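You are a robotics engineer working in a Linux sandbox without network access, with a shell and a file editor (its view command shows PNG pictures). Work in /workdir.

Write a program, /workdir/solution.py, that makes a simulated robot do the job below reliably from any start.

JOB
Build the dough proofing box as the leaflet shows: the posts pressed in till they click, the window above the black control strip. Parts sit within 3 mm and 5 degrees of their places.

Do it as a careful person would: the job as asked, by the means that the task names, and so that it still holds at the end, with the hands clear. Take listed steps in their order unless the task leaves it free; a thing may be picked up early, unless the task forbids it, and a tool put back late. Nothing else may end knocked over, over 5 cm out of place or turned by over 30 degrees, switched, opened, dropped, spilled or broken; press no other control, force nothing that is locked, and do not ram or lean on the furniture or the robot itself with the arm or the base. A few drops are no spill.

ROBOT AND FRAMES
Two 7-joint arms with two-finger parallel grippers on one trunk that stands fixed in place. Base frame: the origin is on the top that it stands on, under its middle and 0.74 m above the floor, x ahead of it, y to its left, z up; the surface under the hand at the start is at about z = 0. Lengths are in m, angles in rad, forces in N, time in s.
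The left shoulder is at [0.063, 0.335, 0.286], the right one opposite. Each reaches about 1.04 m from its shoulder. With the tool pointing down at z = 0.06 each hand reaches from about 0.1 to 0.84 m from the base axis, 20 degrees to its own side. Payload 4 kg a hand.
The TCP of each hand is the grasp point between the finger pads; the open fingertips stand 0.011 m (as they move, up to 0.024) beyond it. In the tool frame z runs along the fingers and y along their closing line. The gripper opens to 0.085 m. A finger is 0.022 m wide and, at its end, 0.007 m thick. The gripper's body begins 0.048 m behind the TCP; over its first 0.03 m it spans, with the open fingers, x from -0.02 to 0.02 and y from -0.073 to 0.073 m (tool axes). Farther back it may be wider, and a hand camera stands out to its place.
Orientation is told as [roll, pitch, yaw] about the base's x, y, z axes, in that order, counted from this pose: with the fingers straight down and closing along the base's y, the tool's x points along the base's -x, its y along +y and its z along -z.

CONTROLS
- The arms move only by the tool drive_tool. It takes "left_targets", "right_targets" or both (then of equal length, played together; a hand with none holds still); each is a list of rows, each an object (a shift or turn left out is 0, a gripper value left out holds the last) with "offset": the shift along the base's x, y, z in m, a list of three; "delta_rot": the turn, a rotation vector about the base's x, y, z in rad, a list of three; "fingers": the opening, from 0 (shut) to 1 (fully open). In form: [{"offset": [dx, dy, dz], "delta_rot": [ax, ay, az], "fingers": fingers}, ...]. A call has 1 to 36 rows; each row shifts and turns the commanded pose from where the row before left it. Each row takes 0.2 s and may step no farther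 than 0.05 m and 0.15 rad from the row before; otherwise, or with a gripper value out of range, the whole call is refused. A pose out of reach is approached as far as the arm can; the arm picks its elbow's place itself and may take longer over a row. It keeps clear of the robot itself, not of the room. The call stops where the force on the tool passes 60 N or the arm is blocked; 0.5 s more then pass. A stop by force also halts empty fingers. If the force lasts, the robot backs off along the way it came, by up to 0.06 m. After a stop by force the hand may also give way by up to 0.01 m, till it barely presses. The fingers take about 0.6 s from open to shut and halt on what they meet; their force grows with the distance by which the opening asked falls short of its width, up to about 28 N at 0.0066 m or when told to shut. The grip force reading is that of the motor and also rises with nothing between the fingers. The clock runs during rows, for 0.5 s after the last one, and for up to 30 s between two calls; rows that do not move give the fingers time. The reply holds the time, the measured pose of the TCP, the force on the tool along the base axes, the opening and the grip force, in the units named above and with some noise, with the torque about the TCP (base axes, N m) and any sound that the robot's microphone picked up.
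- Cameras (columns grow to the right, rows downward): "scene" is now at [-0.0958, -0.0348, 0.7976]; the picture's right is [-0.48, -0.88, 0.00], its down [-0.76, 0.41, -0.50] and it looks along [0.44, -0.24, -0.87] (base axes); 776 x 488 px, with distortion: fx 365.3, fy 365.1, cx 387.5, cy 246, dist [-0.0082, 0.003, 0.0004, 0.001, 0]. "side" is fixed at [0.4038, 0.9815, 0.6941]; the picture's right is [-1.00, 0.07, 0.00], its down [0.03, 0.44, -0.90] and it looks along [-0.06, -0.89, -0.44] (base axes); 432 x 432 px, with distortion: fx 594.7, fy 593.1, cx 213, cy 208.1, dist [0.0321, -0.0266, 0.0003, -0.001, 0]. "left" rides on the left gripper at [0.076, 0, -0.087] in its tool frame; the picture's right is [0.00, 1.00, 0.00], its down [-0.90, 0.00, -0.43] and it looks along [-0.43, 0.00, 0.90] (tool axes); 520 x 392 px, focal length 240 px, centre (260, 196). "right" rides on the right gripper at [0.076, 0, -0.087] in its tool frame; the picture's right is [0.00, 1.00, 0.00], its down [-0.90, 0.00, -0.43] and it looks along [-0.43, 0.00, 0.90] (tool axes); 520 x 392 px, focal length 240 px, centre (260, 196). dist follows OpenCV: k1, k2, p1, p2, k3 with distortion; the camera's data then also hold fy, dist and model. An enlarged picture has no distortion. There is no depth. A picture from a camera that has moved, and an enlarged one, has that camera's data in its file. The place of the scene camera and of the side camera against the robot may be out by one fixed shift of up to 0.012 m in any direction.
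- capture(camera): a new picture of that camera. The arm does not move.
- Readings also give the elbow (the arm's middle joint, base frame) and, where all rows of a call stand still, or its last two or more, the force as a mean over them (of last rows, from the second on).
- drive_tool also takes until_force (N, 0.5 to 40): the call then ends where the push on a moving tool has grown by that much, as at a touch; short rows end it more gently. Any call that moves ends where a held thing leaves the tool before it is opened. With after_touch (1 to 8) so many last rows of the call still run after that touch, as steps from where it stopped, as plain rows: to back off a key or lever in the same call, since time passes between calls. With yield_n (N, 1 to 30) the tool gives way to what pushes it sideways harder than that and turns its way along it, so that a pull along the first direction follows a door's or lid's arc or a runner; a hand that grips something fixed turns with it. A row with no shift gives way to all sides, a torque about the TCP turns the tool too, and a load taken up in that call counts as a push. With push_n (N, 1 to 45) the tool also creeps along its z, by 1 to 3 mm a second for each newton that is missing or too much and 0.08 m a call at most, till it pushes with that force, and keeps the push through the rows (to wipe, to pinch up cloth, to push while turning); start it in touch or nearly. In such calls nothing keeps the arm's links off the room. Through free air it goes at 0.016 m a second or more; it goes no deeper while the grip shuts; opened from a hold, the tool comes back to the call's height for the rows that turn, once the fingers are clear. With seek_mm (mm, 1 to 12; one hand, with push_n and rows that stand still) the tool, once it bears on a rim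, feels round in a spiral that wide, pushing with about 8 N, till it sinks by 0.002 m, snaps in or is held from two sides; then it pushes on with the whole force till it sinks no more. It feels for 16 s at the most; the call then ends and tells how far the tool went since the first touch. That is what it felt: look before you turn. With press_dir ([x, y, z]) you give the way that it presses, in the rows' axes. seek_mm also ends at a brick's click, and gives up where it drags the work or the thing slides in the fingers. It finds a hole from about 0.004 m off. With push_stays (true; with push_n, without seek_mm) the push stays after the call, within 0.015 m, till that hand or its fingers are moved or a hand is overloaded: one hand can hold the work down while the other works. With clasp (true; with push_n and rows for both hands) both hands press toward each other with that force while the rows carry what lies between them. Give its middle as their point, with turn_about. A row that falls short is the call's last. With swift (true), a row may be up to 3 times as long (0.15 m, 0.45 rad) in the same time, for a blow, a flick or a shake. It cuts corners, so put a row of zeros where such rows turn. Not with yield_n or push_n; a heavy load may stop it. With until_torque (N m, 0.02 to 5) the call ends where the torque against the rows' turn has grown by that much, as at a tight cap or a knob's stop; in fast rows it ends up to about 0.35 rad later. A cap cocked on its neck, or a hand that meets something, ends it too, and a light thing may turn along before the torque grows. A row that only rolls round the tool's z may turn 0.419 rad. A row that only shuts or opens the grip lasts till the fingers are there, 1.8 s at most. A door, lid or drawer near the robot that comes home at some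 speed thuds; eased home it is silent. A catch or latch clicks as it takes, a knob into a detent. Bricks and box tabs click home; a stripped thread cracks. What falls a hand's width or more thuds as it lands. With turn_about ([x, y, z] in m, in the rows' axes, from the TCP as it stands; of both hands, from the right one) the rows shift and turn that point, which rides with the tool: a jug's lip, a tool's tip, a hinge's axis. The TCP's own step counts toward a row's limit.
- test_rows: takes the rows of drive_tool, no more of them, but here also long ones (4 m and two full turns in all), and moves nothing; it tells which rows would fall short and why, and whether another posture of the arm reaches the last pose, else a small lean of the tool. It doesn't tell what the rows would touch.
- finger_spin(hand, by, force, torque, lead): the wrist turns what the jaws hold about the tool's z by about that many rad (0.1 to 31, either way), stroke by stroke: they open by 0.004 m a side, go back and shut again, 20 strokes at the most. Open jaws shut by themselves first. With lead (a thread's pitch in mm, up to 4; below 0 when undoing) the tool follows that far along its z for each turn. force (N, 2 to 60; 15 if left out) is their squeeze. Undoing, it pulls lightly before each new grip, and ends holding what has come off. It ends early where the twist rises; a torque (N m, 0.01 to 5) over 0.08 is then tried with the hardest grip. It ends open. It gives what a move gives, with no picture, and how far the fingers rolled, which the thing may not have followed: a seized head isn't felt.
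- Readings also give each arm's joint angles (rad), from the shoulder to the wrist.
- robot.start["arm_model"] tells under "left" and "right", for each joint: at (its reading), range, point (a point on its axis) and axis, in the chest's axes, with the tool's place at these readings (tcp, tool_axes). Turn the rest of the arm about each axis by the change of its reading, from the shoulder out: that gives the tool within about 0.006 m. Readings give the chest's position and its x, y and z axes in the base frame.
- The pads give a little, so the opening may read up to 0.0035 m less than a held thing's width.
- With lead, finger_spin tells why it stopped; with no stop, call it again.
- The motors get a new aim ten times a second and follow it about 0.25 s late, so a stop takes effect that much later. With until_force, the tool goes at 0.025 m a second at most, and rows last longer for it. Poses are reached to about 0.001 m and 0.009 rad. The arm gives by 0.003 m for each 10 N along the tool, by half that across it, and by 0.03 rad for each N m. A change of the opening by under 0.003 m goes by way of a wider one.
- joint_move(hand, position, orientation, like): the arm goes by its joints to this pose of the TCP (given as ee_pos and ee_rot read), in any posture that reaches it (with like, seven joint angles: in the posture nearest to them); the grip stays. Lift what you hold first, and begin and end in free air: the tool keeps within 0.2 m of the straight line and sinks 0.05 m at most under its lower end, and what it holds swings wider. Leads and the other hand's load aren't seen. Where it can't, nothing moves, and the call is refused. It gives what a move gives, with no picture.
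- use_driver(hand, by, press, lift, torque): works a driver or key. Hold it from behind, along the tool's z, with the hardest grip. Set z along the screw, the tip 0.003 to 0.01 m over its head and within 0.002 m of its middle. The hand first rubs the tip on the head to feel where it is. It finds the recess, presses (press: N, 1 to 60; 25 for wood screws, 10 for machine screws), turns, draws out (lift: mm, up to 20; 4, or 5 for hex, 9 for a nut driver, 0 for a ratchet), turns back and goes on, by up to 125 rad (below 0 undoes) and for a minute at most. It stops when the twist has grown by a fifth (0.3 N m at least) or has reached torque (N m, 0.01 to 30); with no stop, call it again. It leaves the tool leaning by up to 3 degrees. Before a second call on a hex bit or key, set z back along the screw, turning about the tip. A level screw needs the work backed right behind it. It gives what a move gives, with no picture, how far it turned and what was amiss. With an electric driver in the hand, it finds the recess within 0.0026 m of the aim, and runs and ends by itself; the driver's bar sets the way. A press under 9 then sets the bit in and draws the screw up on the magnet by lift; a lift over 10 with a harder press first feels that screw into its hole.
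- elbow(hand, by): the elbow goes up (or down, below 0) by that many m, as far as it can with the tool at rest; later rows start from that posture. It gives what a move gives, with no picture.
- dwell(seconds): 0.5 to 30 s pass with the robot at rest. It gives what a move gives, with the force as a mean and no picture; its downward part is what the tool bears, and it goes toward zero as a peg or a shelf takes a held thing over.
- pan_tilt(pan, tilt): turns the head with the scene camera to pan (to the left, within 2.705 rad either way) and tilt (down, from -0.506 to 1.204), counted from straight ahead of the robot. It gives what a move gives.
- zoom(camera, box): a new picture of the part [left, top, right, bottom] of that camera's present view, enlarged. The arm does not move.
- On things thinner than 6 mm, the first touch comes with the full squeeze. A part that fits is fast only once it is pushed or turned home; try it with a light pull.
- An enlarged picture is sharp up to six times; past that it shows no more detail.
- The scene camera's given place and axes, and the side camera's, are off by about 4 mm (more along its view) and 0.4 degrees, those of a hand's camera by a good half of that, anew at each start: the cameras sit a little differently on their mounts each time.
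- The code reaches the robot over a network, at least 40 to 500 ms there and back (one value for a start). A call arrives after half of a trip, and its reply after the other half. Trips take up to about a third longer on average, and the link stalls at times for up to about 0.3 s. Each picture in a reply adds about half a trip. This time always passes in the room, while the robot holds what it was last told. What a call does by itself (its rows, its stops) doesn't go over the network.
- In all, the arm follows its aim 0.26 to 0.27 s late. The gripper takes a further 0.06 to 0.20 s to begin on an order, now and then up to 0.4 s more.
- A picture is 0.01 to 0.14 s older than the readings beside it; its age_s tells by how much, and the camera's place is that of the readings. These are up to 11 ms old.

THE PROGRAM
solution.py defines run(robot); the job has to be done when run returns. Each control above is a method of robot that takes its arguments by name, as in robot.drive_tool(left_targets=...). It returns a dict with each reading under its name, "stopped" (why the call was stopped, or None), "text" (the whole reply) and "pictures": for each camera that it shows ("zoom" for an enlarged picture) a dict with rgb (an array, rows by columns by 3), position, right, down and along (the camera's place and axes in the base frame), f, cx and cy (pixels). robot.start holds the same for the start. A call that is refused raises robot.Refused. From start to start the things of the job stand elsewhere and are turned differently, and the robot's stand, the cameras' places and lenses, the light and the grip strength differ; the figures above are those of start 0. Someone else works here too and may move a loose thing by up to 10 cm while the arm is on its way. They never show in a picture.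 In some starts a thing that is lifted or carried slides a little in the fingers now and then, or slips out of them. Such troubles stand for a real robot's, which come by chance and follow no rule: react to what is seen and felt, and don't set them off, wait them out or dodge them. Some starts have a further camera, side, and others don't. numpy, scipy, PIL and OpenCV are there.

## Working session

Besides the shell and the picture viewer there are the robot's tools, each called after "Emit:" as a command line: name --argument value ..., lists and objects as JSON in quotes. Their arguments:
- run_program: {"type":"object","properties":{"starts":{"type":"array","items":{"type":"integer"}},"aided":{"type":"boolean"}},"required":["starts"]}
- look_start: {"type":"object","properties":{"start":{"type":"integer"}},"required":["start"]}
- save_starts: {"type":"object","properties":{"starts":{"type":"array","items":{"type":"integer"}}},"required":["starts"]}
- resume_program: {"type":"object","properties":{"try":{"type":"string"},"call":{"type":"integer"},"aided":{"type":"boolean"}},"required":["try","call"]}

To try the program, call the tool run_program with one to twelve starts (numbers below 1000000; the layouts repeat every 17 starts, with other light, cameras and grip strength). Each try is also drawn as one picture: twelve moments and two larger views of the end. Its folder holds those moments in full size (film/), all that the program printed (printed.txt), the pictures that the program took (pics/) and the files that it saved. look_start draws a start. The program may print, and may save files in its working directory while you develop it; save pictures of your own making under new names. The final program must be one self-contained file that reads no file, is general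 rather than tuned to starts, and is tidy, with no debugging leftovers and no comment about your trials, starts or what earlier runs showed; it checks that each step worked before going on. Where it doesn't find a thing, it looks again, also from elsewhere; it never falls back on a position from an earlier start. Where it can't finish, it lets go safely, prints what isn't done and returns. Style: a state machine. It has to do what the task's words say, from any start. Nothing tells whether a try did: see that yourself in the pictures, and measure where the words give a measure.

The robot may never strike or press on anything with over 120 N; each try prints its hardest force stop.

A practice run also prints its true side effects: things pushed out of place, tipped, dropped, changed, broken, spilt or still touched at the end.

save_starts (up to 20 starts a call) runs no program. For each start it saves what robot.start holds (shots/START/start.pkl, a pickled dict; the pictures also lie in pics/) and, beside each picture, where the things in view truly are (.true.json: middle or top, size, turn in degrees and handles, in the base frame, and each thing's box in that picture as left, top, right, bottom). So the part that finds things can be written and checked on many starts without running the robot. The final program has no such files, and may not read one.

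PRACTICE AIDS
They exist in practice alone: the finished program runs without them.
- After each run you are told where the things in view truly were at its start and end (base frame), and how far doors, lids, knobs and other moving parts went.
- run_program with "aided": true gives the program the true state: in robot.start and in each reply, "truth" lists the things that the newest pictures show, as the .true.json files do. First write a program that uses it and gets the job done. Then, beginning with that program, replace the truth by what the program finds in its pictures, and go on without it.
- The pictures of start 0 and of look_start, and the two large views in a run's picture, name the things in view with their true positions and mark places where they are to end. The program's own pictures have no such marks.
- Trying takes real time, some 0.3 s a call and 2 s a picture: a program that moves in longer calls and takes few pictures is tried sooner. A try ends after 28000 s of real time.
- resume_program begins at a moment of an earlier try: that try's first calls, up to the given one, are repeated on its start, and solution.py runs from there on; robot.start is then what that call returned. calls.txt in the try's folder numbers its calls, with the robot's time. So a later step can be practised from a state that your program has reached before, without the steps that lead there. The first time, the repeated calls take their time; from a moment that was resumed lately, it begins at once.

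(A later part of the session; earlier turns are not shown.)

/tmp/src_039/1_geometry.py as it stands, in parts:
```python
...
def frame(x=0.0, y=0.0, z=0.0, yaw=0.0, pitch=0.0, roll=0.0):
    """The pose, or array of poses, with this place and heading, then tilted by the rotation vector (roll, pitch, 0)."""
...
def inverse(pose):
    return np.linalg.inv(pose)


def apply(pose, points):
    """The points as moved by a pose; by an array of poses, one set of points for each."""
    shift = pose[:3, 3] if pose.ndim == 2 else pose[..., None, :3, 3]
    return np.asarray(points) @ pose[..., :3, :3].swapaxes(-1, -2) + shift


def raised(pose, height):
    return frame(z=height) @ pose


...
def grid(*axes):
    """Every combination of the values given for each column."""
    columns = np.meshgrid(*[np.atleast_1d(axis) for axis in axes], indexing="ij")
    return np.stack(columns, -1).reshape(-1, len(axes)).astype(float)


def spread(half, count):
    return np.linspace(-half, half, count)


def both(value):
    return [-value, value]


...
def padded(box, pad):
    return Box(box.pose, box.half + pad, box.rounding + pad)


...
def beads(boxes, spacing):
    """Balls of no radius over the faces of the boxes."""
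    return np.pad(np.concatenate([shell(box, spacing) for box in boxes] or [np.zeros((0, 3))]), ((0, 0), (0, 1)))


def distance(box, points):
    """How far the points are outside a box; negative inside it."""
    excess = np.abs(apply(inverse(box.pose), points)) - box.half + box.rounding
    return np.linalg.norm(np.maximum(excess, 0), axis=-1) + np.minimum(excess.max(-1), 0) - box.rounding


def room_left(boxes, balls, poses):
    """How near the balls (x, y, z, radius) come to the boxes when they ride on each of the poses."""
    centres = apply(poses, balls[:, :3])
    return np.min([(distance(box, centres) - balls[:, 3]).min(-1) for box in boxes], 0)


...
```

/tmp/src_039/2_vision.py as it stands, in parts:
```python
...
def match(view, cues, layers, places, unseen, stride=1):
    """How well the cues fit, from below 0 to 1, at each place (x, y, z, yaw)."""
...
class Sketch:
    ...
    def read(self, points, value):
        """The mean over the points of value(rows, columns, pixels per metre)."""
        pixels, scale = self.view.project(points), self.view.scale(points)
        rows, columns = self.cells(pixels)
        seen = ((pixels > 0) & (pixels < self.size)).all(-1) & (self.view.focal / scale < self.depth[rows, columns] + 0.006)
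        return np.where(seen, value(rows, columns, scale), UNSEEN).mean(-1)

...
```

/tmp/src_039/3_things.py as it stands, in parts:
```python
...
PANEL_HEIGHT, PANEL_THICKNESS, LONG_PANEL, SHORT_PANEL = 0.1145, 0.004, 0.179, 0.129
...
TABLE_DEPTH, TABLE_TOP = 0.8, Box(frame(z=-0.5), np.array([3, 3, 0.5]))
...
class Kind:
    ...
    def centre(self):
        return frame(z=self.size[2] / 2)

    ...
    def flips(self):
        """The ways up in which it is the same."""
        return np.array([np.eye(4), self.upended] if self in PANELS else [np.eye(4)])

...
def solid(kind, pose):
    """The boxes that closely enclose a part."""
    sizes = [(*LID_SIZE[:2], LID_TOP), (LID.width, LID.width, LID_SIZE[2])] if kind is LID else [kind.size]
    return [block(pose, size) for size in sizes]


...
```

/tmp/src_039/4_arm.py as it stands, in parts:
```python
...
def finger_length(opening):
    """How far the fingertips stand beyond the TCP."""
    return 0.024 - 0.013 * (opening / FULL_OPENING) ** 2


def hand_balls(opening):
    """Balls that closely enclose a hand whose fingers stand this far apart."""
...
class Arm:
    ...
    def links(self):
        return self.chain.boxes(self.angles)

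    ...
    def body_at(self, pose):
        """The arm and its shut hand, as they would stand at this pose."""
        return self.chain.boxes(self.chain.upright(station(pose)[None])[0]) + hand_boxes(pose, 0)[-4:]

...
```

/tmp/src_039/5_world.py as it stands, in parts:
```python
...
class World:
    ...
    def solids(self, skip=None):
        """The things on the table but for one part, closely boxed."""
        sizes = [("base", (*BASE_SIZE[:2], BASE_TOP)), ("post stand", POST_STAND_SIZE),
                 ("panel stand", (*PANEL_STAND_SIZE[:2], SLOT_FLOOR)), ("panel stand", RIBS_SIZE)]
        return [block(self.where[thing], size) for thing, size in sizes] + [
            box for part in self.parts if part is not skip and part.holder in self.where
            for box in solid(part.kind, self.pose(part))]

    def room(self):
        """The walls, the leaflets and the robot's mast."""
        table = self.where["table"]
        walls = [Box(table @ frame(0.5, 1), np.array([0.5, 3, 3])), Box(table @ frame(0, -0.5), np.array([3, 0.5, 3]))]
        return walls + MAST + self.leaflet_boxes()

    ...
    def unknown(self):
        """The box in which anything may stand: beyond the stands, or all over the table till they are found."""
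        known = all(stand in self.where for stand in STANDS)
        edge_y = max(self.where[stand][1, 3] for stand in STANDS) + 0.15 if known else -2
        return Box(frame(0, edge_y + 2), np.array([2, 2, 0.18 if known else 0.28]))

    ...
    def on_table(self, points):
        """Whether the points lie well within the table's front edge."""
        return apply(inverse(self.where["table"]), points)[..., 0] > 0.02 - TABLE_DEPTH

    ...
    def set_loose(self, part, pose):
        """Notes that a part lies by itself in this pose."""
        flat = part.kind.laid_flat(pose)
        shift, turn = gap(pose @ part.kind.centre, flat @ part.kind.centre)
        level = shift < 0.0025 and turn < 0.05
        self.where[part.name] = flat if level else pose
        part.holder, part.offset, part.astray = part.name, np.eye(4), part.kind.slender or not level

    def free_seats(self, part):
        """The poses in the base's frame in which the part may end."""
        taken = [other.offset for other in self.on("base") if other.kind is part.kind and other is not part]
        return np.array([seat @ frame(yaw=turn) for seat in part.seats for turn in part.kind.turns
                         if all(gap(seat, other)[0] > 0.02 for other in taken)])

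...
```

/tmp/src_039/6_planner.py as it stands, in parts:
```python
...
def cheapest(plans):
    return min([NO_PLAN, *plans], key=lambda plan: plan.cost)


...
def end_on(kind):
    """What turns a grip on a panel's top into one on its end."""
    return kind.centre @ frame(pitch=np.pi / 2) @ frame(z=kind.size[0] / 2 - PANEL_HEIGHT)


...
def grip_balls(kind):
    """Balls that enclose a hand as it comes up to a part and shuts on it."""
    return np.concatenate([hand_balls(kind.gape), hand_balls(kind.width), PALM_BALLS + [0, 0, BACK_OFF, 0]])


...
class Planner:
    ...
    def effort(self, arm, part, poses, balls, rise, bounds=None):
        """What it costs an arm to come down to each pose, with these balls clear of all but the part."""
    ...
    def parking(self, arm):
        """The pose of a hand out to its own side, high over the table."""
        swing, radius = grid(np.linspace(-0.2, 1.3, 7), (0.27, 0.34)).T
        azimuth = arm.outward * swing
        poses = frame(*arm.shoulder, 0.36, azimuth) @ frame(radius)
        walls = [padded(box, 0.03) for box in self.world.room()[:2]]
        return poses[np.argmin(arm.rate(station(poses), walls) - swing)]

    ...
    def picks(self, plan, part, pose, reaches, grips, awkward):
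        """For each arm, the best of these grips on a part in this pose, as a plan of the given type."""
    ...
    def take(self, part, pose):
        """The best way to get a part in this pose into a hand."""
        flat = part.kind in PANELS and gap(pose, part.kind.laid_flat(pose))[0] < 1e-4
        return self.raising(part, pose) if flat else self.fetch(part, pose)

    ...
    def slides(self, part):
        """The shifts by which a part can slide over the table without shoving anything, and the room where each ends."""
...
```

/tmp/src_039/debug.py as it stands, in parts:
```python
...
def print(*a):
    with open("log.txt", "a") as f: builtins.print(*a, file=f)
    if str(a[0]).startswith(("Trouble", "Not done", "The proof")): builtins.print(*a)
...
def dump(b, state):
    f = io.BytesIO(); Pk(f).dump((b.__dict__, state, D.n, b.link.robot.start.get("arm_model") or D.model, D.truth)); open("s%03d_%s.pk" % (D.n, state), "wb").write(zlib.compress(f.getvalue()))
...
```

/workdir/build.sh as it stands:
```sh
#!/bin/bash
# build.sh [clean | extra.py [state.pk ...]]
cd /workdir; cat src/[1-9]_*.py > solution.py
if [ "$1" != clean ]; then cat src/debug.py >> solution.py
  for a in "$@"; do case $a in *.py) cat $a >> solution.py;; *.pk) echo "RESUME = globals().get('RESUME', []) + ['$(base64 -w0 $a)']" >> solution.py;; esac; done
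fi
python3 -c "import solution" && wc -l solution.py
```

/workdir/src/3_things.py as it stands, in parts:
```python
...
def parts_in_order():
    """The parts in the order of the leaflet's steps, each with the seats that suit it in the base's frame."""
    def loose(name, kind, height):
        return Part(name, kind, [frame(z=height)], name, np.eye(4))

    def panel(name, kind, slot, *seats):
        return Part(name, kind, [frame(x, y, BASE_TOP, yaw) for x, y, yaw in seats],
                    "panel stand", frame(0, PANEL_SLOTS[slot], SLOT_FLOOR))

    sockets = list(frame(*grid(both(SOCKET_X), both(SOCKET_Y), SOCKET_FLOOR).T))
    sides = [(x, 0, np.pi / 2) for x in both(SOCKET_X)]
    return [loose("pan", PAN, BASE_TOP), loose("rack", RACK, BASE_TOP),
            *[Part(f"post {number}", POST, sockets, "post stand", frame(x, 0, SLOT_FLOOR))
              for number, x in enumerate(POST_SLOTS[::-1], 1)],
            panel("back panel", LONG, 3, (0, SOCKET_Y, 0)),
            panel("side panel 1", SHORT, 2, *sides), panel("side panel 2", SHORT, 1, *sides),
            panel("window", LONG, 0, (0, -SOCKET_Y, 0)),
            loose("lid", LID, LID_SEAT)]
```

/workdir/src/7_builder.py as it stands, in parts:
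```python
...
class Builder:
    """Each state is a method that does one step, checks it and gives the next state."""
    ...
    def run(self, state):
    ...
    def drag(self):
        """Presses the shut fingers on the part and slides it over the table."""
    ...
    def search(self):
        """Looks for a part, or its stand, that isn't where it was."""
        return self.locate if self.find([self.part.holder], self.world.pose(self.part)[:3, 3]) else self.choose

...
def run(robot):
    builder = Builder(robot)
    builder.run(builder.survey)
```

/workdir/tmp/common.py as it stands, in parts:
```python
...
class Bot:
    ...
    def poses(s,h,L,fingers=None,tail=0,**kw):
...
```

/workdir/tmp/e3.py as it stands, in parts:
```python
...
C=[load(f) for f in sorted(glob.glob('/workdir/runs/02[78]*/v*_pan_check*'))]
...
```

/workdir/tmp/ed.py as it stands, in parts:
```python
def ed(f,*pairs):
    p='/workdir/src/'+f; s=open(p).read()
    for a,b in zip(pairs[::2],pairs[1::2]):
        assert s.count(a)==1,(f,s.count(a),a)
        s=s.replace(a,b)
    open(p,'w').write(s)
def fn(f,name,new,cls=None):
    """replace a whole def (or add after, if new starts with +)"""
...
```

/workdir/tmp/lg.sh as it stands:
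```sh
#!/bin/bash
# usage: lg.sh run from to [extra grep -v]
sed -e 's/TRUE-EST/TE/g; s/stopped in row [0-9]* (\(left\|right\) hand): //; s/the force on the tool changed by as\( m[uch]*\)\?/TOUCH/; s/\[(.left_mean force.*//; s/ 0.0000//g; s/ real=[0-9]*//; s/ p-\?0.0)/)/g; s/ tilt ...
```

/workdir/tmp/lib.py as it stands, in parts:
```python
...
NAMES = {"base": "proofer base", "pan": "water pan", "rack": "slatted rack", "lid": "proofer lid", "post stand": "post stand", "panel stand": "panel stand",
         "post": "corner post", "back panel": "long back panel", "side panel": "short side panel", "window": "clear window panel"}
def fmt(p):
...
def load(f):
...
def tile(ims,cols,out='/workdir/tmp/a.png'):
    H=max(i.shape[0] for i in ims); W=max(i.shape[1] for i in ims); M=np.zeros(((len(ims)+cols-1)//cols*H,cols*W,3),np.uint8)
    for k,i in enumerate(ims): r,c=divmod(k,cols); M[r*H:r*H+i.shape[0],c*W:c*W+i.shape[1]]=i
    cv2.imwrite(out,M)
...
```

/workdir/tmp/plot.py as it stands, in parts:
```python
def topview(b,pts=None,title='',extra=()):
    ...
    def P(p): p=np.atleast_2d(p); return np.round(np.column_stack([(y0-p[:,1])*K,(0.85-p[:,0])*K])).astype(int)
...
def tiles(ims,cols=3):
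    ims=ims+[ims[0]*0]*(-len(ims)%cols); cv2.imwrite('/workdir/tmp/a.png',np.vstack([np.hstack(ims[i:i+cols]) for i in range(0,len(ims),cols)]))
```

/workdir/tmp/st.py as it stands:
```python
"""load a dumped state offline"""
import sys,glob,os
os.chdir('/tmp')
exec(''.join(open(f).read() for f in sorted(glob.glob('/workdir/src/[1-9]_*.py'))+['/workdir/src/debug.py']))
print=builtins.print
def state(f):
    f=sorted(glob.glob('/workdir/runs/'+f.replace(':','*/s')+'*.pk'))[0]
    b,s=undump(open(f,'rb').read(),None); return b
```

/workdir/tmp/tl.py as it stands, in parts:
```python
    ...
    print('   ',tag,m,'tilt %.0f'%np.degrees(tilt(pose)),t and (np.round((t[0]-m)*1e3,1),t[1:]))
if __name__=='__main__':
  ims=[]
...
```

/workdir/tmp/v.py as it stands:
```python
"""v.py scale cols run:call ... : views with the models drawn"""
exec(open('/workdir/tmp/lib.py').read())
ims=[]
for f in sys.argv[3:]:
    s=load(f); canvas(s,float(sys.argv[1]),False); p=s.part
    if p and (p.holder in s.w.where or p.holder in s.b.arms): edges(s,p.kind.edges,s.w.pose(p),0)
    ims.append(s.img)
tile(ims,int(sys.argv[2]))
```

```bash
cd /workdir; cat tmp/tp.py; cat tmp/plot.py; sed -n '/^def distance/,/^def first_hit/p;/^def room_left/,/^def ball_gap/p' src/1_geometry.py; grep -n "^def " src/1_geometry.py; python3 tmp/v.py 0.9 3 032_start78:234 032_start82:406 032_start82:244; ls runs/032_start78/v2[23]* runs/032_start82/v40* | xargs -n1 basename | tr '\n' ' '
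```

```text
"""planner on random fallen poses: tp.py partname runs n"""
exec(open('/workdir/tmp/lib.py').read())
name=sys.argv[1]; rng=np.random.default_rng(1)
for r in sys.argv[2].split(','):
    F=sorted(glob.glob('/workdir/runs/%s/v*_pan_approach*'%r))
    if not F: continue
    s=load(F[0]); b,w=s.b,s.w
    for part in w.parts:
        if part.name.replace(' ','')==name: break
        w.where.pop(part.name,None); part.offset=w.free_seats(part)[0]; part.holder='base'
    P=b.planner; kind=part.kind; b.eyes.calibrated={'left','right'}
    for a in b.arms.values(): P.at_rest[a.side]=[padded(x,0.017) for x in a.body_at(P.parking(a))]
    A,B=w.pose(part)[:2,3],w.where['base'][:2,3]; out=[]
    for k in range(int(sys.argv[3])):
        for _ in range(500):
            xy=A+(B-A)*rng.uniform(0,1)+rng.normal(0,0.08,2)
            pose=kind.laid_flat(frame(*xy,0,rng.uniform(-np.pi,np.pi),0,1.5*kind.slender)@inverse(kind.centre))
            if room_left(w.solids(part)+w.room()+[a.links()[0] for a in b.arms.values()],beads(solid(kind,np.eye(4)),0.01),pose[None])[0]>0.001 and w.on_table(pose[:3,3]): break
        w.set_loose(part,pose); t0=time.time(); p=P.take(part,pose); o='%s%.0f'%(type(p).__name__[0],p.cost)
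        if p.arm: o+=p.arm.side[0]
        if len(sys.argv)>4: print(np.round(xy,2),'yaw %.0f'%np.degrees(np.arctan2(pose[1,0],pose[0,0])),o,'base',np.round(B,2),'room %.3f'%room_left(w.solids(part)+w.room(),beads(solid(kind,np.eye(4)),0.01),pose[None])[0])
        if p.cost>30: d=P.drag(part); o+='/D%.0f'%d.cost+('(%.2f)'%np.linalg.norm(d.shift) if d.arm else '')
        if p.arm and P.seatings(p.arm,part,p.grip[None]).min()>HAND_OVER:
            w.where.pop(part.name); part.holder,part.grip,part.offset=p.arm.side,p.grip,inverse(p.grip); m=P.meeting(part); o+='/M%.0f'%m.cost
        out.append(o+' %.0fs'%(time.time()-t0))
    print(r,' | '.join(out),flush=True)
def topview(b,pts=None,title='',extra=()):
    w=b.world; K=420; img=np.full((400,420,3),255,np.uint8); y0=w.where['base'][1,3]+0.55
    def P(p): p=np.atleast_2d(p); return np.round(np.column_stack([(y0-p[:,1])*K,(0.85-p[:,0])*K])).astype(int)
    def bx(B,c):
        q=P(apply(B.pose,grid(both(1),both(1),both(1))*B.half)); cv2.polylines(img,[cv2.convexHull(np.clip(q,-3000,3000))],True,c,1)
    for B in w.room()+[w.unknown()]+[a.links()[0] for a in b.arms.values()]: bx(B,(150,150,150))
    for B in w.solids(b.part): bx(B,(0,0,0))
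    for B in solid(b.part.kind,w.pose(b.part)): bx(B,(0,0,255))
    for B in extra: bx(B,(255,0,0))
    if pts is not None:
        for q in P(pts): cv2.circle(img,tuple(q),1,(0,160,0),-1)
    cv2.putText(img,title,(3,14),0,0.45,(0,0,255),1); return img
def tiles(ims,cols=3):
    ims=ims+[ims[0]*0]*(-len(ims)%cols); cv2.imwrite('/workdir/tmp/a.png',np.vstack([np.hstack(ims[i:i+cols]) for i in range(0,len(ims),cols)]))
def distance(box, points):
    """How far the points are outside a box; negative inside it."""
    excess = np.abs(apply(inverse(box.pose), points)) - box.half + box.rounding
    return np.linalg.norm(np.maximum(excess, 0), axis=-1) + np.minimum(excess.max(-1), 0) - box.rounding


def room_left(boxes, balls, poses):
def room_left(boxes, balls, poses):
    """How near the balls (x, y, z, radius) come to the boxes when they ride on each of the poses."""
    """How near the balls (x, y, z, radius) come to the boxes when they ride on each of the poses."""
    centres = apply(poses, balls[:, :3])
    centres = apply(poses, balls[:, :3])
    return np.min([(distance(box, centres) - balls[:, 3]).min(-1) for box in boxes], 0)
    return np.min([(distance(box, centres) - balls[:, 3]).min(-1) for box in boxes], 0)




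def ball_gap(balls, others, poses):
def ball_gap(balls, others, poses):
    """How near the other balls, riding on each of the poses, come to the first ones."""
    apart = np.linalg.norm(apply(poses, others[:, :3])[..., None, :] - balls[:, :3], axis=-1)
    return (apart - others[:, 3:] - balls[:, 3]).min((-2, -1))


def first_hit(start, rays, boxes):
21:def wrap(angle, period=2 * np.pi):
25:def unit(vectors):
29:def frame(x=0.0, y=0.0, z=0.0, yaw=0.0, pitch=0.0, roll=0.0):
41:def station(pose):
48:def posed(stations):
52:def tilt(pose):
57:def rigid(shift, turn=(0, 0, 0)):
65:def inverse(pose):
69:def apply(pose, points):
75:def raised(pose, height):
79:def gap(pose, other):
85:def grid(*axes):
91:def spread(half, count):
95:def both(value):
102:def block(pose, size, pad=0.0):
107:def padded(box, pad):
111:def shell(box, spacing):
119:def rod(start, end, radius):
128:def wire_frame(box):
134:def lengths(lines):
138:def beads(boxes, spacing):
143:def distance(box, points):
149:def room_left(boxes, balls, poses):
155:def ball_gap(balls, others, poses):
161:def first_hit(start, rays, boxes):
173:def distinct(items, merit, places, apart, most):
v221_backpanel_locate_right.pkl v224_backpanel_locate_right.pkl v227_backpanel_locate_right.pkl v230_backpanel_locate_right.pkl v233_backpanel_locate_right.pkl v236_backpanel_locate_right.pkl v402_backpanel_locate_left.pkl v405_backpanel_locate_left.pkl v408_backpanel_locate_left.pkl Traceback (most recent call last):
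  File "/workdir/tmp/v.py", line 5, in <module>
    s=load(f); canvas(s,float(sys.argv[1]),False); p=s.part
  File "<string>", line 16, in load
IndexError: list index out of range
```

```bash
cd /workdir; cat > tmp/rest.py <<'E'
"""random rest poses of dropped panels"""
exec(open('/workdir/tmp/lib.py').read())
exec(open('/workdir/tmp/plot.py').read())
from scipy.optimize import linprog
import re
def layouts():
    L={}
    for f in sorted(glob.glob('/workdir/runs/0[123]*/v*_pan_approach*')): L[int(re.search(r'start(\d+)',f)[1])%17]=f
    return L
def setup(f,name):
    s=load(f); b,w=s.b,s.w
    for part in w.parts:
        if part.name==name: break
        w.where.pop(part.name,None); part.offset=w.free_seats(part)[0]; part.holder='base'
    b.todo=w.parts[w.parts.index(part):]; P=b.planner; b.eyes.calibrated={'left','right'}
    for a in b.arms.values(): P.at_rest[a.side]=[padded(x,0.017) for x in a.body_at(P.parking(a))]
    return b
def drop(b,rng):
    w,part=b.world,b.part; kind=part.kind; A,B=w.pose(part)[:2,3],w.where['base'][:2,3]
    boxes=w.solids(part); hard=w.room()+[a.links()[0] for a in b.arms.values()]+[w.unknown()]
    uv=grid(spread(kind.size[0]/2,int(kind.size[0]/0.004)),spread(PANEL_HEIGHT/2,29),0)
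    for _ in range(500):
        xy=A+(B-A)*rng.uniform(-0.1,0.9)+rng.normal(0,0.07,2); flat=frame(*xy,0,rng.uniform(-np.pi,np.pi)); pose=flat
        for it in range(3):
            pts=apply(pose,uv)*[1,1,0]; h=np.zeros(len(pts))
            for B_ in boxes: h=np.maximum(h,np.where(distance(B_,pts+[0,0,B_.pose[2,3]])<=0,B_.pose[2,3]+B_.half[2],0))
            r=linprog([1,0,0],A_ub=-np.column_stack([np.ones(len(uv)),uv[:,:2]]),b_ub=-h,bounds=[(None,None)]*3); c,a,b_=r.x
            if np.hypot(a,b_)>0.75: break
            ex=np.array([np.sqrt(1-a*a),0,a]); ey=np.array([-a*b_/ex[0],0,b_]); ey[1]=np.sqrt(1-ey@ey); M=np.eye(4); M[:3,:3]=np.column_stack([ex,ey,np.cross(ex,ey)]); M[2,3]=c+0.002; pose=flat@M
        else:
            pose=pose@frame(roll=np.pi/2)@inverse(kind.centre); bd=beads(solid(kind,np.eye(4)),0.006); bd[:,3]=0
            if c<0.05 and room_left(boxes,bd,pose[None])[0]>-0.001 and room_left(hard,bd,pose[None])[0]>0.001 and w.on_table(apply(pose,kind.centre[:3,3])): return pose
if __name__=='__main__' and sys.argv[1:2]==['make']:
    rng=np.random.default_rng(0); out=[]; L=layouts(); print(sorted(L))
    for k,f in sorted(L.items()):
        for name in ('back panel','side panel 1','side panel 2','window'):
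            b=setup(f,name)
            for _ in range(3): out.append((k,f,name,drop(b,rng)))
    pickle.dump(out,open('/workdir/tmp/rests.pk','wb')); print(len(out), np.histogram([(p@frame(z=0.057))[2,3] for *_,p in out],[0,0.003,0.01,0.02,0.03,0.04,0.06])[0])
def case(i):
    k,f,name,pose=pickle.load(open('/workdir/tmp/rests.pk','rb'))[i]; b=setup(f,name); b.world.set_loose(b.part,pose); return b
E
python3 tmp/rest.py make
cat > tmp/ev.py <<'E'
"""ev.py part nparts [indices]: plans for the rest poses"""
exec(open('/workdir/tmp/rest.py').read())
I=list(map(int,sys.argv[3:])) or range(204)
for i in list(I)[int(sys.argv[1])::int(sys.argv[2])]:
    b=case(i); t=time.time(); pose=b.world.pose(b.part); p=b.planner.take(b.part,pose); d=b.planner.drag(b.part) if p.cost>30 else None
    print(i,b.part.name[0],'%.3f'%(pose@b.part.kind.centre)[2,3],type(p).__name__[0],'%.0f'%p.cost,'-' if d is None else '%.0f'%d.cost,'%.0f'%(time.time()-t),flush=True)
E
export OMP_NUM_THREADS=1 OPENBLAS_NUM_THREADS=1; (timeout 560 python3 tmp/ev.py 0 2 > /tmp/e0.txt &  timeout 560 python3 tmp/ev.py 1 2 > /tmp/e1.txt; wait); cat /tmp/e[01].txt | wc -l
cat > tmp/es.py <<'E'
import sys,collections
L=[l.split() for f in sys.argv[1:] for l in open(f)]; C=collections.defaultdict(list)
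for i,n,z,t,c,d,s in L:
    c=float(c); d=float(d) if d!='-' else 1e9
    C[('flat ' if float(z)<0.0025 else 'lean ')+(t+(' <20' if c<20 else ' <30' if c<=30 else ' big') if c<=d and c<1e8 else 'drag' if d<58 else 'blind drag' if d<1e8 else 'NONE')].append(int(i))
for k,v in sorted(C.items()): print(k,len(v),sorted(v) if 'N' in k or 'blind' in k else '')
print('max time',max(float(l[-1]) for l in L))
E
python3 tmp/es.py /tmp/e[01].txt
```

```text
[0, 1, 2, 3, 4, 5, 6, 7, 8, 9, 10, 11, 12, 13, 14, 15, 16]
204 [14  2 20 76 82 10]
204
flat NONE 3 [10, 81, 175]
flat R <20 2 
flat R <30 3 
flat blind drag 3 [38, 61, 91]
flat drag 3 
lean F <20 1 
lean NONE 5 [13, 35, 49, 108, 176]
lean S <20 124 
lean S <30 39 
lean S big 5 
lean blind drag 12 [40, 52, 62, 66, 76, 95, 128, 162, 172, 182, 183, 194]
lean drag 4 
max time 10.0
```

```bash
cd /workdir; cat > tmp/show.py <<'E'
exec(open('/workdir/tmp/rest.py').read())
ims=[]
for i in map(int,sys.argv[1:]):
    b=case(i); p=b.world.pose(b.part); im=topview(b,None,'%d %s'%(i,b.part.name)); 
    C=apply(p,grid(both(b.part.kind.size[0]/2),0,(0,PANEL_HEIGHT))); y0=b.world.where['base'][1,3]+0.55
    for c in C: cv2.putText(im,'%.0f'%(c[2]*1e3),(int((y0-c[1])*420),int((0.85-c[0])*420)),0,0.35,(255,0,0),1)
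    ims.append(np.vstack([im[:20],im[70:360]])[:,30:370] if 0 else np.vstack([im[:20,:340],im[70:360,30:370]]))
tiles(ims,5)
E
python3 tmp/show.py 13 35 49 108 176 40 52 62 66 76 95 128 162 172 182 183 194 10 81 175
```

```text
(no output)
```

View /workdir/tmp/a.png

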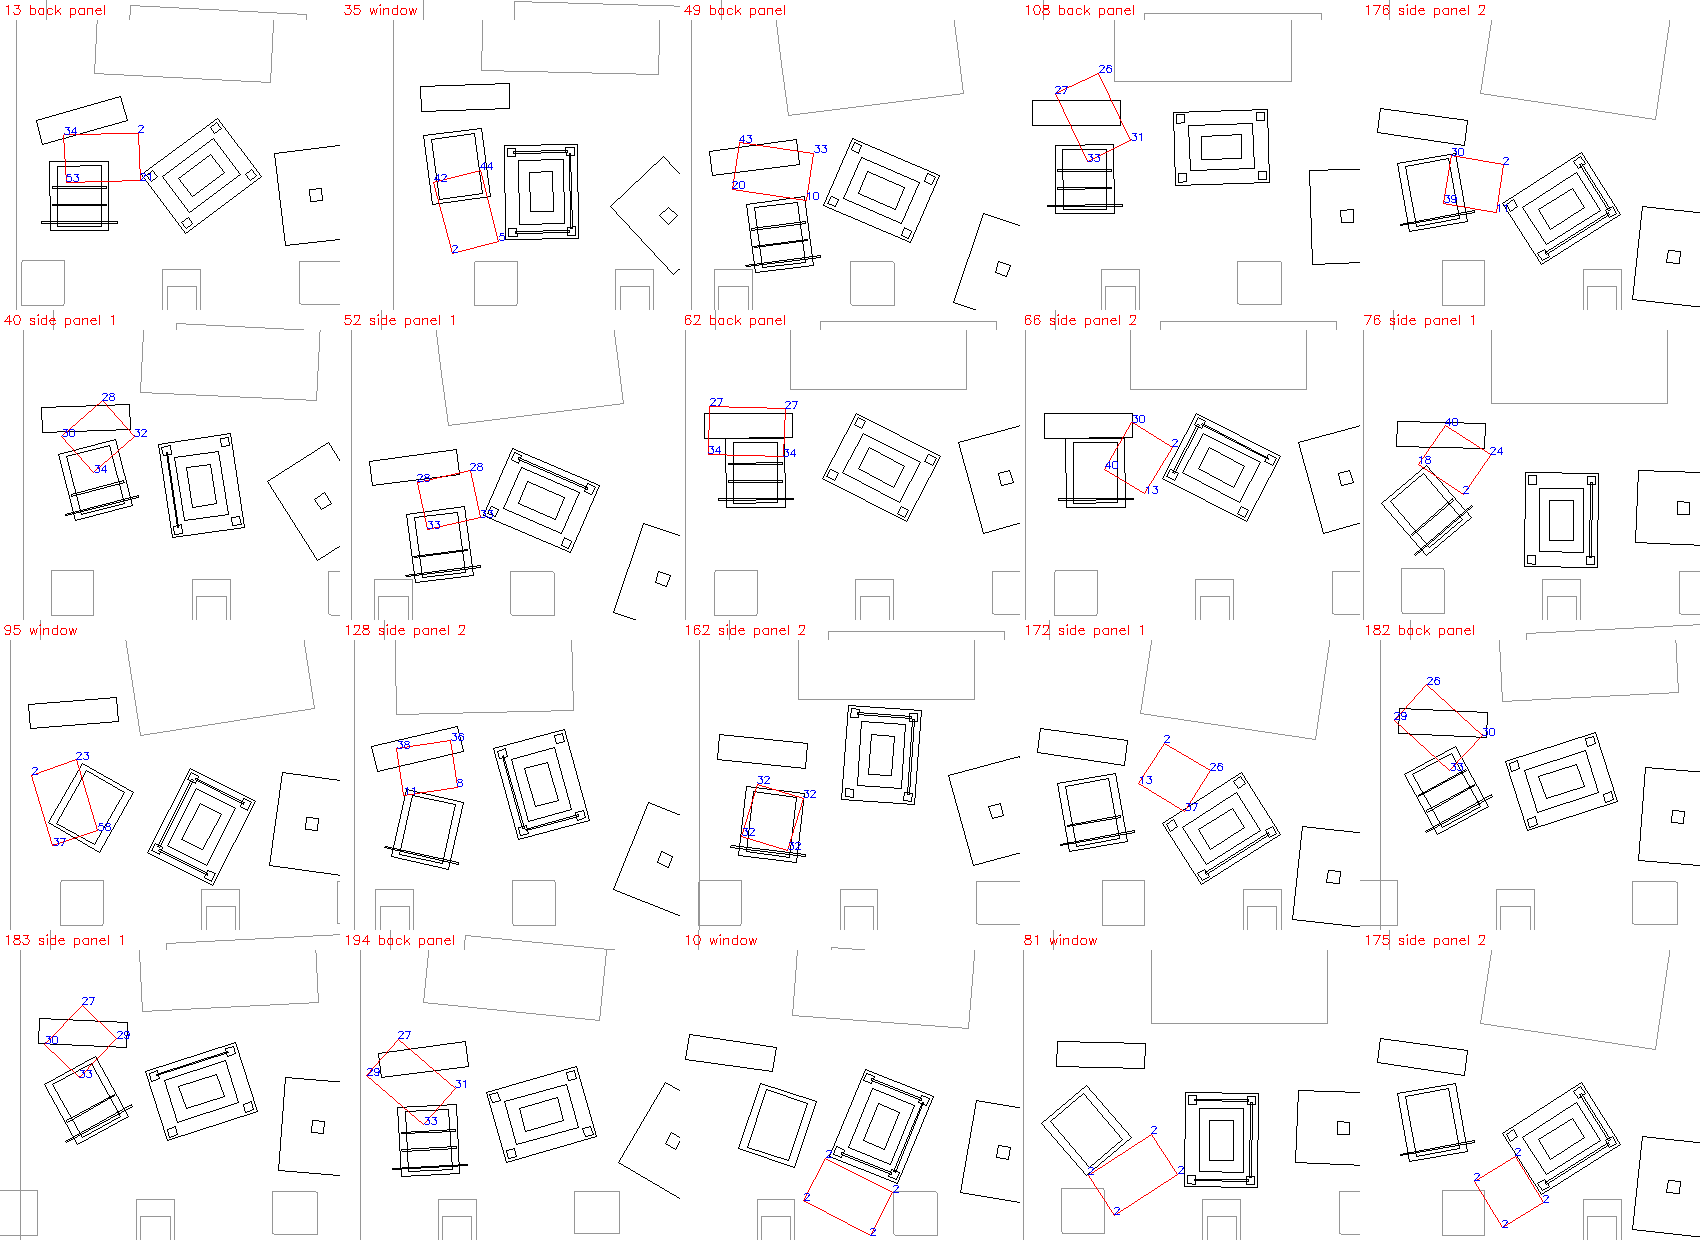

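```bash
cd /workdir; cat > /tmp/t6.py <<'E'
exec(open('/workdir/tmp/rest.py').read())
def scoops2(kind,depths,rolls,offs,leans):
    depth, roll, offset, yaw, lean = grid(depths, rolls, offs, (0, np.pi), leans).T
    grips = frame(offset, 0, finger_length(0) - depth, yaw, lean)
    reaches = frame(z=PANEL_HEIGHT, roll=roll) @ frame(y=-0.011 * np.sign(roll)) @ grips
    awkward = 13 + 40 * np.abs(offset) + 6 * np.abs(lean) + 3 * np.abs(roll) - 300 * depth
    clear = room_left(solid(kind, np.eye(4)), hand_balls(kind.gape), reaches) > 0.001
    edges = np.array([np.eye(4), end_on(kind)])[:, None]
    return *[(edges @ poses[clear]).reshape(-1, 4, 4) for poses in (reaches, raised(grips, PANEL_HEIGHT))], np.tile(awkward[clear], 2), roll[clear]
R=(-0.8, -0.55, -0.3, 0.3, 0.55, 0.8)
for i in [13,35,49,108,176,40,52,62,66,76,95,128,162,172,182,183,194,'032_start78:236'][int(sys.argv[1])::2]:
    if isinstance(i,str):
        exec(open('/workdir/tmp/st.py').read()); b=state(i)
    else: b=case(i)
    P,part=b.planner,b.part; pose=b.world.pose(part); out=[]
    for v in [((0.02,0.028),R,spread(0.045,7),spread(0.35,3)),((0.02,0.028),R,spread(0.045,7),spread(0.8,7)),((0.015,0.02,0.028),R,spread(0.045,7),spread(0.35,3)),((0.02,0.028),R+(1,-1),spread(0.045,7),spread(0.35,3)),((0.016,0.022,0.028),R+(1,-1),spread(0.05,7),spread(0.8,7))]:
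        re_,gr,aw,roll=scoops2(part.kind,*v); hands=(pose@part.kind.flips[:,None]@re_).reshape(-1,4,4)
        n1=room_left(b.world.solids(part)+[TABLE_TOP],grip_balls(part.kind),hands)>-0.001
        n2=sum(np.isfinite(P.effort(a,part,hands[n1],grip_balls(part.kind),part.kind.rise)).sum() for a in P.arms) if n1.any() else 0
        out.append('%d/%d/%.0f'%(n1.sum(),n2,cheapest(P.picks(Scoop,part,pose,re_,gr,aw)).cost))
    sh,room=P.slides(part)
    print(i,out,'slides',len(sh),'%.2f'%np.linalg.norm(sh,axis=1).max() if len(sh) else '',flush=True)
print(np.unique(roll,return_counts=True))
E
export OMP_NUM_THREADS=1 OPENBLAS_NUM_THREADS=1; (python3 /tmp/t6.py 0 & python3 /tmp/t6.py 1; wait) 2>&1 | sort -n
```

```text
(array([-1.  , -0.8 , -0.55, -0.3 ,  0.3 ,  0.55,  0.8 ,  1.  ]), array([ 64, 184, 276, 276, 276, 276, 184,  64]))
(array([-1.  , -0.8 , -0.55, -0.3 ,  0.3 ,  0.55,  0.8 ,  1.  ]), array([ 64, 184, 276, 276, 276, 276, 184,  64]))
13 ['72/0/inf', '121/0/inf', '155/2/17', '72/0/inf', '239/16/14'] slides 1 0.00
032_start78:236 ['23/0/inf', '53/0/inf', '46/0/inf', '23/0/inf', '115/8/30'] slides 1 0.00
35 ['42/0/inf', '90/0/inf', '88/0/inf', '42/0/inf', '205/5/33'] slides 11 0.11
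40 ['25/0/inf', '51/0/inf', '53/0/inf', '25/0/inf', '131/8/28'] slides 50 0.21
49 ['6/0/inf', '11/0/inf', '15/0/inf', '6/0/inf', '65/6/19'] slides 2 0.03
52 ['64/0/inf', '117/0/inf', '127/0/inf', '64/0/inf', '219/23/24'] slides 50 0.28
62 ['42/0/inf', '68/0/inf', '78/7/27', '42/0/inf', '179/2/28'] slides 29 0.23
66 ['12/0/inf', '22/0/inf', '24/0/inf', '12/0/inf', '53/6/26'] slides 3 0.06
76 ['4/0/inf', '10/4/29', '14/1/31', '4/0/inf', '41/26/25'] slides 8 0.10
95 ['187/0/inf', '402/1/27', '369/18/14', '187/0/inf', '861/75/14'] slides 12 0.09
108 ['142/0/inf', '282/0/inf', '248/0/inf', '142/0/inf', '577/17/13'] slides 23 0.19
128 ['11/0/inf', '12/0/inf', '34/0/inf', '11/0/inf', '34/3/29'] slides 3 0.08
162 ['0/0/inf', '0/0/inf', '13/11/15', '0/0/inf', '37/29/27'] slides 12 0.09
172 ['19/0/inf', '31/5/19', '48/0/inf', '19/0/inf', '103/19/18'] slides 9 0.06
176 ['6/0/inf', '8/2/25', '24/2/20', '6/0/inf', '50/34/14'] slides 1 0.00
182 ['116/0/inf', '247/9/22', '214/0/inf', '116/0/inf', '515/29/18'] slides 24 0.15
183 ['89/0/inf', '187/5/24', '173/0/inf', '89/0/inf', '419/30/15'] slides 49 0.18
194 ['98/0/inf', '197/0/inf', '188/0/inf', '98/0/inf', '427/11/17'] slides 22 0.15
```

```bash
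cd /workdir; python3 - <<'E'
exec(open('tmp/ed.py').read())
fn('6_planner.py','scoops_on','''
def scoops_on(kind):
    """Grips on a panel that begin askew, with one finger slipped under its edge: reaches, grips and awkwardness."""
    depth, roll, offset, yaw, lean = grid((0.015, 0.021, 0.028), both(np.array([0.3, 0.55, 0.8, 1])).ravel(),
                                          spread(0.048, 7), (0, np.pi), spread(0.8, 7)).T
    grips = frame(offset, 0, -depth, yaw, lean) @ frame(z=finger_length(0))
    reaches = frame(z=PANEL_HEIGHT, roll=roll) @ frame(y=-0.011 * np.sign(roll)) @ grips
    awkward = 1 + 40 * np.abs(offset) + 6 * np.abs(lean) + 6 * roll ** 4 + 0.1 / (depth - 0.008)
    clear = room_left(solid(kind, np.eye(4)), hand_balls(kind.gape), reaches) > 0.001
    edges = np.array([np.eye(4), end_on(kind)])[:, None]
    reaches, grips = ((edges @ poses[clear]).reshape(-1, 4, 4) for poses in (reaches, raised(grips, PANEL_HEIGHT)))
    return reaches, grips, np.tile(awkward[clear], 2)
''')
E
sed -n 85,100p src/1_geometry.py
export OMP_NUM_THREADS=1 OPENBLAS_NUM_THREADS=1; (timeout 560 python3 tmp/ev.py 0 2 > /tmp/e0.txt &  timeout 560 python3 tmp/ev.py 1 2 > /tmp/e1.txt; wait); cat /tmp/e[01].txt | wc -l; python3 tmp/es.py /tmp/e[01].txt
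```

```text
def grid(*axes):
    """Every combination of the values given for each column."""
    columns = np.meshgrid(*[np.atleast_1d(axis) for axis in axes], indexing="ij")
    return np.stack(columns, -1).reshape(-1, len(axes)).astype(float)


def spread(half, count):
    return np.linspace(-half, half, count)


def both(value):
    return [-value, value]


Box = namedtuple("Box", "pose half rounding", defaults=[0.0])

0Traceback (most recent call last):
  File "/workdir/tmp/ev.py", line 5, in <module>
    b=case(i); t=time.time(); pose=b.world.pose(b.part); p=b.planner.take(b.part,pose); d=b.planner.drag(b.part) if p.cost>30 else None
                                                           ~~~~~~~~~~~~~~^^^^^^^^^^^^^
  File "<string>", line 1743, in take
  File "<string>", line 1715, in fetch
  File "<string>", line 1569, in scoops_on
AttributeError: 'list' object has no attribute 'ravel'
Traceback (most recent call last):
  File "/workdir/tmp/ev.py", line 5, in <module>
    b=case(i); t=time.time(); pose=b.world.pose(b.part); p=b.planner.take(b.part,pose); d=b.planner.drag(b.part) if p.cost>30 else None
                                                           ~~~~~~~~~~~~~~^^^^^^^^^^^^^
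  File "<string>", line 1743, in take
  File "<string>", line 1715, in fetch
  File "<string>", line 1569, in scoops_on
AttributeError: 'list' object has no attribute 'ravel'
Traceback (most recent call last):
  File "/workdir/tmp/es.py", line 7, in <module>
    print('max time',max(float(l[-1]) for l in L))
                     ~~~^^^^^^^^^^^^^^^^^^^^^^^^^
ValueError: max() iterable argument is empty
```

```bash
cd /workdir; for f in runs/0[12]*/log.txt runs/03[01]*/log.txt; do grep -q INJECT $f && continue; grep -E -A60 "Trouble: the (back|side|window).* has left" $f | grep -E "has left|confirm True" | cut -c1-110 | sed "s|^|${f:5:12} |" | head -4; done; ls -d runs/0[12]*/ runs/03[01]*/ | wc -l; bash tmp/lg.sh 032_start82 244 258 | cut -c1-170;  bash tmp/lg.sh 032_start82 361 377 | cut -c1-170
```

```text
028_start47/ Trouble: the back panel has left the fingers
028_start47/     #277 confirm True 0.88/673 (0.2945 0.2107 0.0780 y-96.3 p-0.7 r-155) tilt 155  TRUE-EST(-0.2 0.5 -0.2 y0.3
029_start59/ Trouble: the back panel has left the fingers
029_start59/     #244 confirm True 0.87/650 (0.2984 0.2321 0.0781 y-123.5 p-0.1 r25) tilt 25  TRUE-EST(1.1 0.2 -0.2 y0.5 ti
81
 #244 confirm True 0.84/846 (0.3672 0.2604 0.0018 y-175.9 p0.1 r-90) tilt 90 TE(-1.7 -0.2 0.5 y-0.1 tilt90) 
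 plan Raising right cost 10.19 backstop (0.3614 0.3412 0.0227 y4.1 p-0.0 r-37) hinge (0.3631 0.3175 y-175.9) (0.1145, np.float64(3.141592653589793)) 
#244 t=570 BACK_UP back panel
 #246 l (0.3637 0.3405 0.0278 y4.3 p0.1 r-37) F [-0.3, 1.3, -0.6] T [-0.06, 0.0, 0.04] op 0.0 TOUCH 
 #252 r (0.3718 0.1900 0.0239 y4.3) F [0.0, -0.5, 0.4] T [-0.04, 0.0, 0.03] op 0.0001 TOUCH 
 #256 r (0.3689 0.2306 0.0245 y4.2) F [1.1, -2.4, -0.5] T [-0.04, -0.03, -0.02] op 0.0001 
#256 t=604 LET_LIE back panel
#258 t=609 LOCATE back panel
 #361 confirm True 0.82/830 (0.3949 0.2224 0.0018 y-178.2 p-0.2 r-90) tilt 90 TE(-1.1 -0.2 0.4 y0.2 tilt90) 
 plan Raising right cost 12.49 backstop (0.3922 0.3034 0.0227 y1.9 p-0.0 r-37) hinge (0.3930 0.2796 y-178.1) (0.1145, np.float64(3.141592653589793)) 
#361 t=845 BACK_UP back panel
 #363 l (0.3927 0.3057 0.0227 y2.1 p-0.2 r-37) F [-0.7, 0.5, 0.4] T [0.02, 0.01, 0.01] op 0.0 TOUCH 
 #369 r (0.3976 0.1506 0.0239 y1.9) F [0.0, 0.1, 0.4] T [-0.01, 0.04, -0.05] op 0.0001 TOUCH 
 #372 r (0.3970 0.1745 0.0241 y1.8) F [0.3, 0.4, -0.4] T [0.01, 0.04, 0.0] op 0.0001 TOUCH 
#372 t=876 TIP_UP back panel
 #373 r (0.3971 0.1761 0.0320 y2.1 p0.1) F [-0.5, -4.7, -0.2] T [-0.1, 0.0, 0.01] op 0.0001 [('right_still pressing with', 4)]
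 #374 r (0.3954 0.1879 0.0518 y2.1 p-0.3) F [-1.2, -0.4, 0.0] T [0.02, 0.0, -0.01] op 0.0001 [('right_still pressing with', 4)]
 #375 r (0.3953 0.2075 0.0686 y2.1 p0.2) F [-0.6, 0.1, 0.4] T [0.01, 0.02, -0.01] op 0.0001 [('right_still pressing with', 4)]
#375 t=883 LET_LIE back panel
#377 t=888 LOCATE back panel
```

```bash
cd /workdir; sed -i 's/both(np.array(\[0.3, 0.55, 0.8, 1\])).ravel()/(*both(0.3), *both(0.55), *both(0.8), *both(1))/' src/6_planner.py
export OMP_NUM_THREADS=1 OPENBLAS_NUM_THREADS=1; (timeout 560 python3 tmp/ev.py 0 2 > /tmp/e0.txt &  timeout 560 python3 tmp/ev.py 1 2 > /tmp/e1.txt; wait); cat /tmp/e[01].txt | wc -l; python3 tmp/es.py /tmp/e[01].txt
cat > /tmp/t7.py <<'E'
import glob,re,collections
C=collections.Counter(); n=0; seen=set()
for f in sorted(glob.glob('/workdir/runs/0*/log.txt')):
    L=open(f).read().split('\n'); state=''; inj=False
    if not L[0].startswith('#0'): continue
    n+=1; out=[]
    for i,l in enumerate(L):
        m=re.match(r'#\d+ t=\d+ real=\d+ (\w+) (.*)',l)
        if m: state=m[1]
        if 'INJECT' in l: inj=True
        if re.search('Trouble.*(left the|slipped|dropp)',l):
            if not inj:
                c=[x for x in L[i:i+150] if 'confirm True' in x]
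                out.append(l.split('the ')[1].split(' has')[0]+'@'+state.lower()+(' z'+c[0].split('(')[1].split()[2][:5] if c else ''))
            inj=False
    if out: print(f.split('/')[3],out)
print(n)
E
python3 /tmp/t7.py
```

```text
204
flat NONE 3 [10, 81, 175]
flat R <20 2 
flat R <30 3 
flat blind drag 3 [38, 61, 91]
flat drag 3 
lean F <20 2 
lean NONE 1 [35]
lean S <20 123 
lean S <30 55 
lean S big 4 
lean blind drag 1 [128]
lean drag 4 
max time 7.0
011_start2 ['window@lost']
028_start35 ['pan@lift z0.006']
028_start46 ['post 1@carry z0.067']
028_start47 ['back panel@carry z0.078']
028_start49 ['pan@lift z0.006', 'rack@carry z0.014', 'rack@lift z0.014', 'lid@lift z0.019']
028_start54 ['pan@carry z0.016', 'post 3@carry z0.067']
029_start35 ['rack@carry z0.014']
029_start59 ['back panel@carry z0.078']
030_start66 ['side panel 1@carry z0.065', 'side panel 2@carry z0.031']
032_start68 ['window@set_down z0.026', 'window@set_down z0.001']
032_start69 ['pan@carry z0.013', 'side panel 1@set_down z0.001']
032_start72 ['post 4@carry z0.009', 'lid@carry z0.019']
032_start74 ['side panel 1@carry z0.001']
79
```

```bash
cd /workdir; cat > tmp/one.py <<'E'

LIMIT = 250
Builder.finish = lambda self: None
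def main(robot, b):
    b.todo[:] = b.todo[:1]; b.tries = 0
    b.run(b.choose)
E
./build.sh tmp/one.py runs/032_start78/s236_choose.pk
```

```text
2563 solution.py
```

Emit:
resume_program --try "032_start78" --call 236 --aided true

```text
start 78: the program ran to its end; ended at 584 s after 51 calls; force stops 0; side effects: none; picture: runs/040_start78/film.png
truly, at the start (base frame, m): proofer base middle [0.341, -0.348, 0.02], turned 16.0 degrees; water pan middle [0.336, -0.829, 0.008], turned 162.0 degrees; slatted rack middle [0.567, -0.703, 0.015], turned -1.0 degrees; proofer lid middle [0.162, -0.643, 0.019], turned 158.0 degrees; clear window panel middle [0.179, -0.062, 0.065], turned -103.0 degrees; short side panel middle [0.219, -0.071, 0.065], turned -103.0 degrees; short side panel middle [0.26, -0.081, 0.065], turned -103.0 degrees; long back panel middle [0.301, -0.09, 0.065], turned -103.0 degrees; corner post middle [0.412, 0.029, 0.076], turned -74.0 degrees; corner post middle [0.427, -0.024, 0.076], turned -74.0 degrees; corner post middle [0.442, -0.077, 0.076], turned -74.0 degrees; corner post middle [0.457, -0.13, 0.076], turned -74.0 degrees; leaflet middle [0.612, -0.216, 0.133], turned -89.0 degrees; post stand middle [0.434, -0.051, 0.013], turned -74.0 degrees; crank knob middle [0.469, 0.15, 0.021], turned 90.0 degrees; spindle middle [0.479, 0.245, 0.085], turned -90.0 degrees
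truly, at the end (base frame, m): proofer base middle [0.341, -0.348, 0.02], turned 15.0 degrees; water pan middle [0.341, -0.349, 0.042], turned -165.0 degrees; slatted rack middle [0.341, -0.348, 0.049], turned 16.0 degrees; proofer lid middle [0.162, -0.643, 0.019], turned 158.0 degrees; clear window panel middle [0.178, -0.061, 0.065], turned -103.0 degrees; short side panel middle [0.219, -0.071, 0.065], turned -103.0 degrees; short side panel middle [0.26, -0.08, 0.065], turned -103.0 degrees; long back panel middle [0.322, -0.281, 0.091], turned 15.0 degrees; corner post middle [0.23, -0.306, 0.082], turned -75.0 degrees; corner post middle [0.268, -0.441, 0.082], turned -165.0 degrees; corner post middle [0.451, -0.39, 0.082], turned -165.0 degrees; corner post middle [0.413, -0.256, 0.082], turned -164.0 degrees; leaflet middle [0.612, -0.216, 0.133], turned -89.0 degrees; panel stand middle [0.239, -0.075, 0.015], turned -103.0 degrees; post stand middle [0.435, -0.051, 0.013], turned -74.0 degrees; mill foot middle [0.349, 0.58, 0.075], turned -90.0 degrees
The proofing box is built.
```

```bash
cd /workdir; cat tmp/sm2.sh; bash tmp/lg.sh 040 0 999 | cut -c1-150 | grep -v "measure base\|find base" | head -60
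```

```text
#!/bin/bash
# sm2.sh run-prefix: one compact story per try
for d in /workdir/runs/$1*; do echo "== $(basename $d)"; python3 - $d/log.txt <<'P'
import sys,re
out=[];astray=False
for l in open(sys.argv[1]):
    l=l.strip(); m=re.match(r'#(\d+) t=\d+ real=\d+ (\w+) (.*)',l)
    if m:
        n,s,p=m.groups()
        if s=='LOST': out.append('\n LOST %s#%s'%(p,n)); astray=True
        elif s in('RETRY',): out.append('r')
        elif s in('RECOVER','SET_DOWN','HAND_OVER','LET_LIE','LET_GO','TIP_UP','CATCH','SEARCH','INSPECT','LOCATE','GIVE_UP'): out.append(s[:7].lower()+n)
    elif l.startswith('INJECT'): out.append('inj')
    elif 'confirm' in l:
        m=re.search(r'confirm (\w)\w+ (\S+) \((\S+) (\S+) (\S+).*tilt (\d+) +(?:TRUE-EST\((\S+) (\S+) (\S+))?',l); g=m.groups()
        out.append('[%s %.2f %.2f %.3f%s]'%(g[0],*map(float,g[2:5]),' e%.0f'%sum(float(x)**2 for x in g[6:9])**.5 if g[6] else ''))
    elif l.startswith('plan') and astray:
        w=l.split(); out.append('%s-%s%.0f'%(w[1][:4],w[2][0],float(w[4])))
    elif l.startswith('placed') and astray: out.append('PLACED'); astray=False
    elif l.startswith('Trouble') and 'left the f' not in l: out.append('{%s}'%' '.join(l.split()[2:7]))
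    elif l.startswith(('Not done','Traceback')): out.append('\n '+l)
s=' '.join(out); s=re.sub(r'(?: r)+(?= )',lambda m:' r%d'%(len(m.group())//2),s); print(s[:1500])
P
donesed: can't read /workdir/runs/040/log.txt: No such file or directory
```

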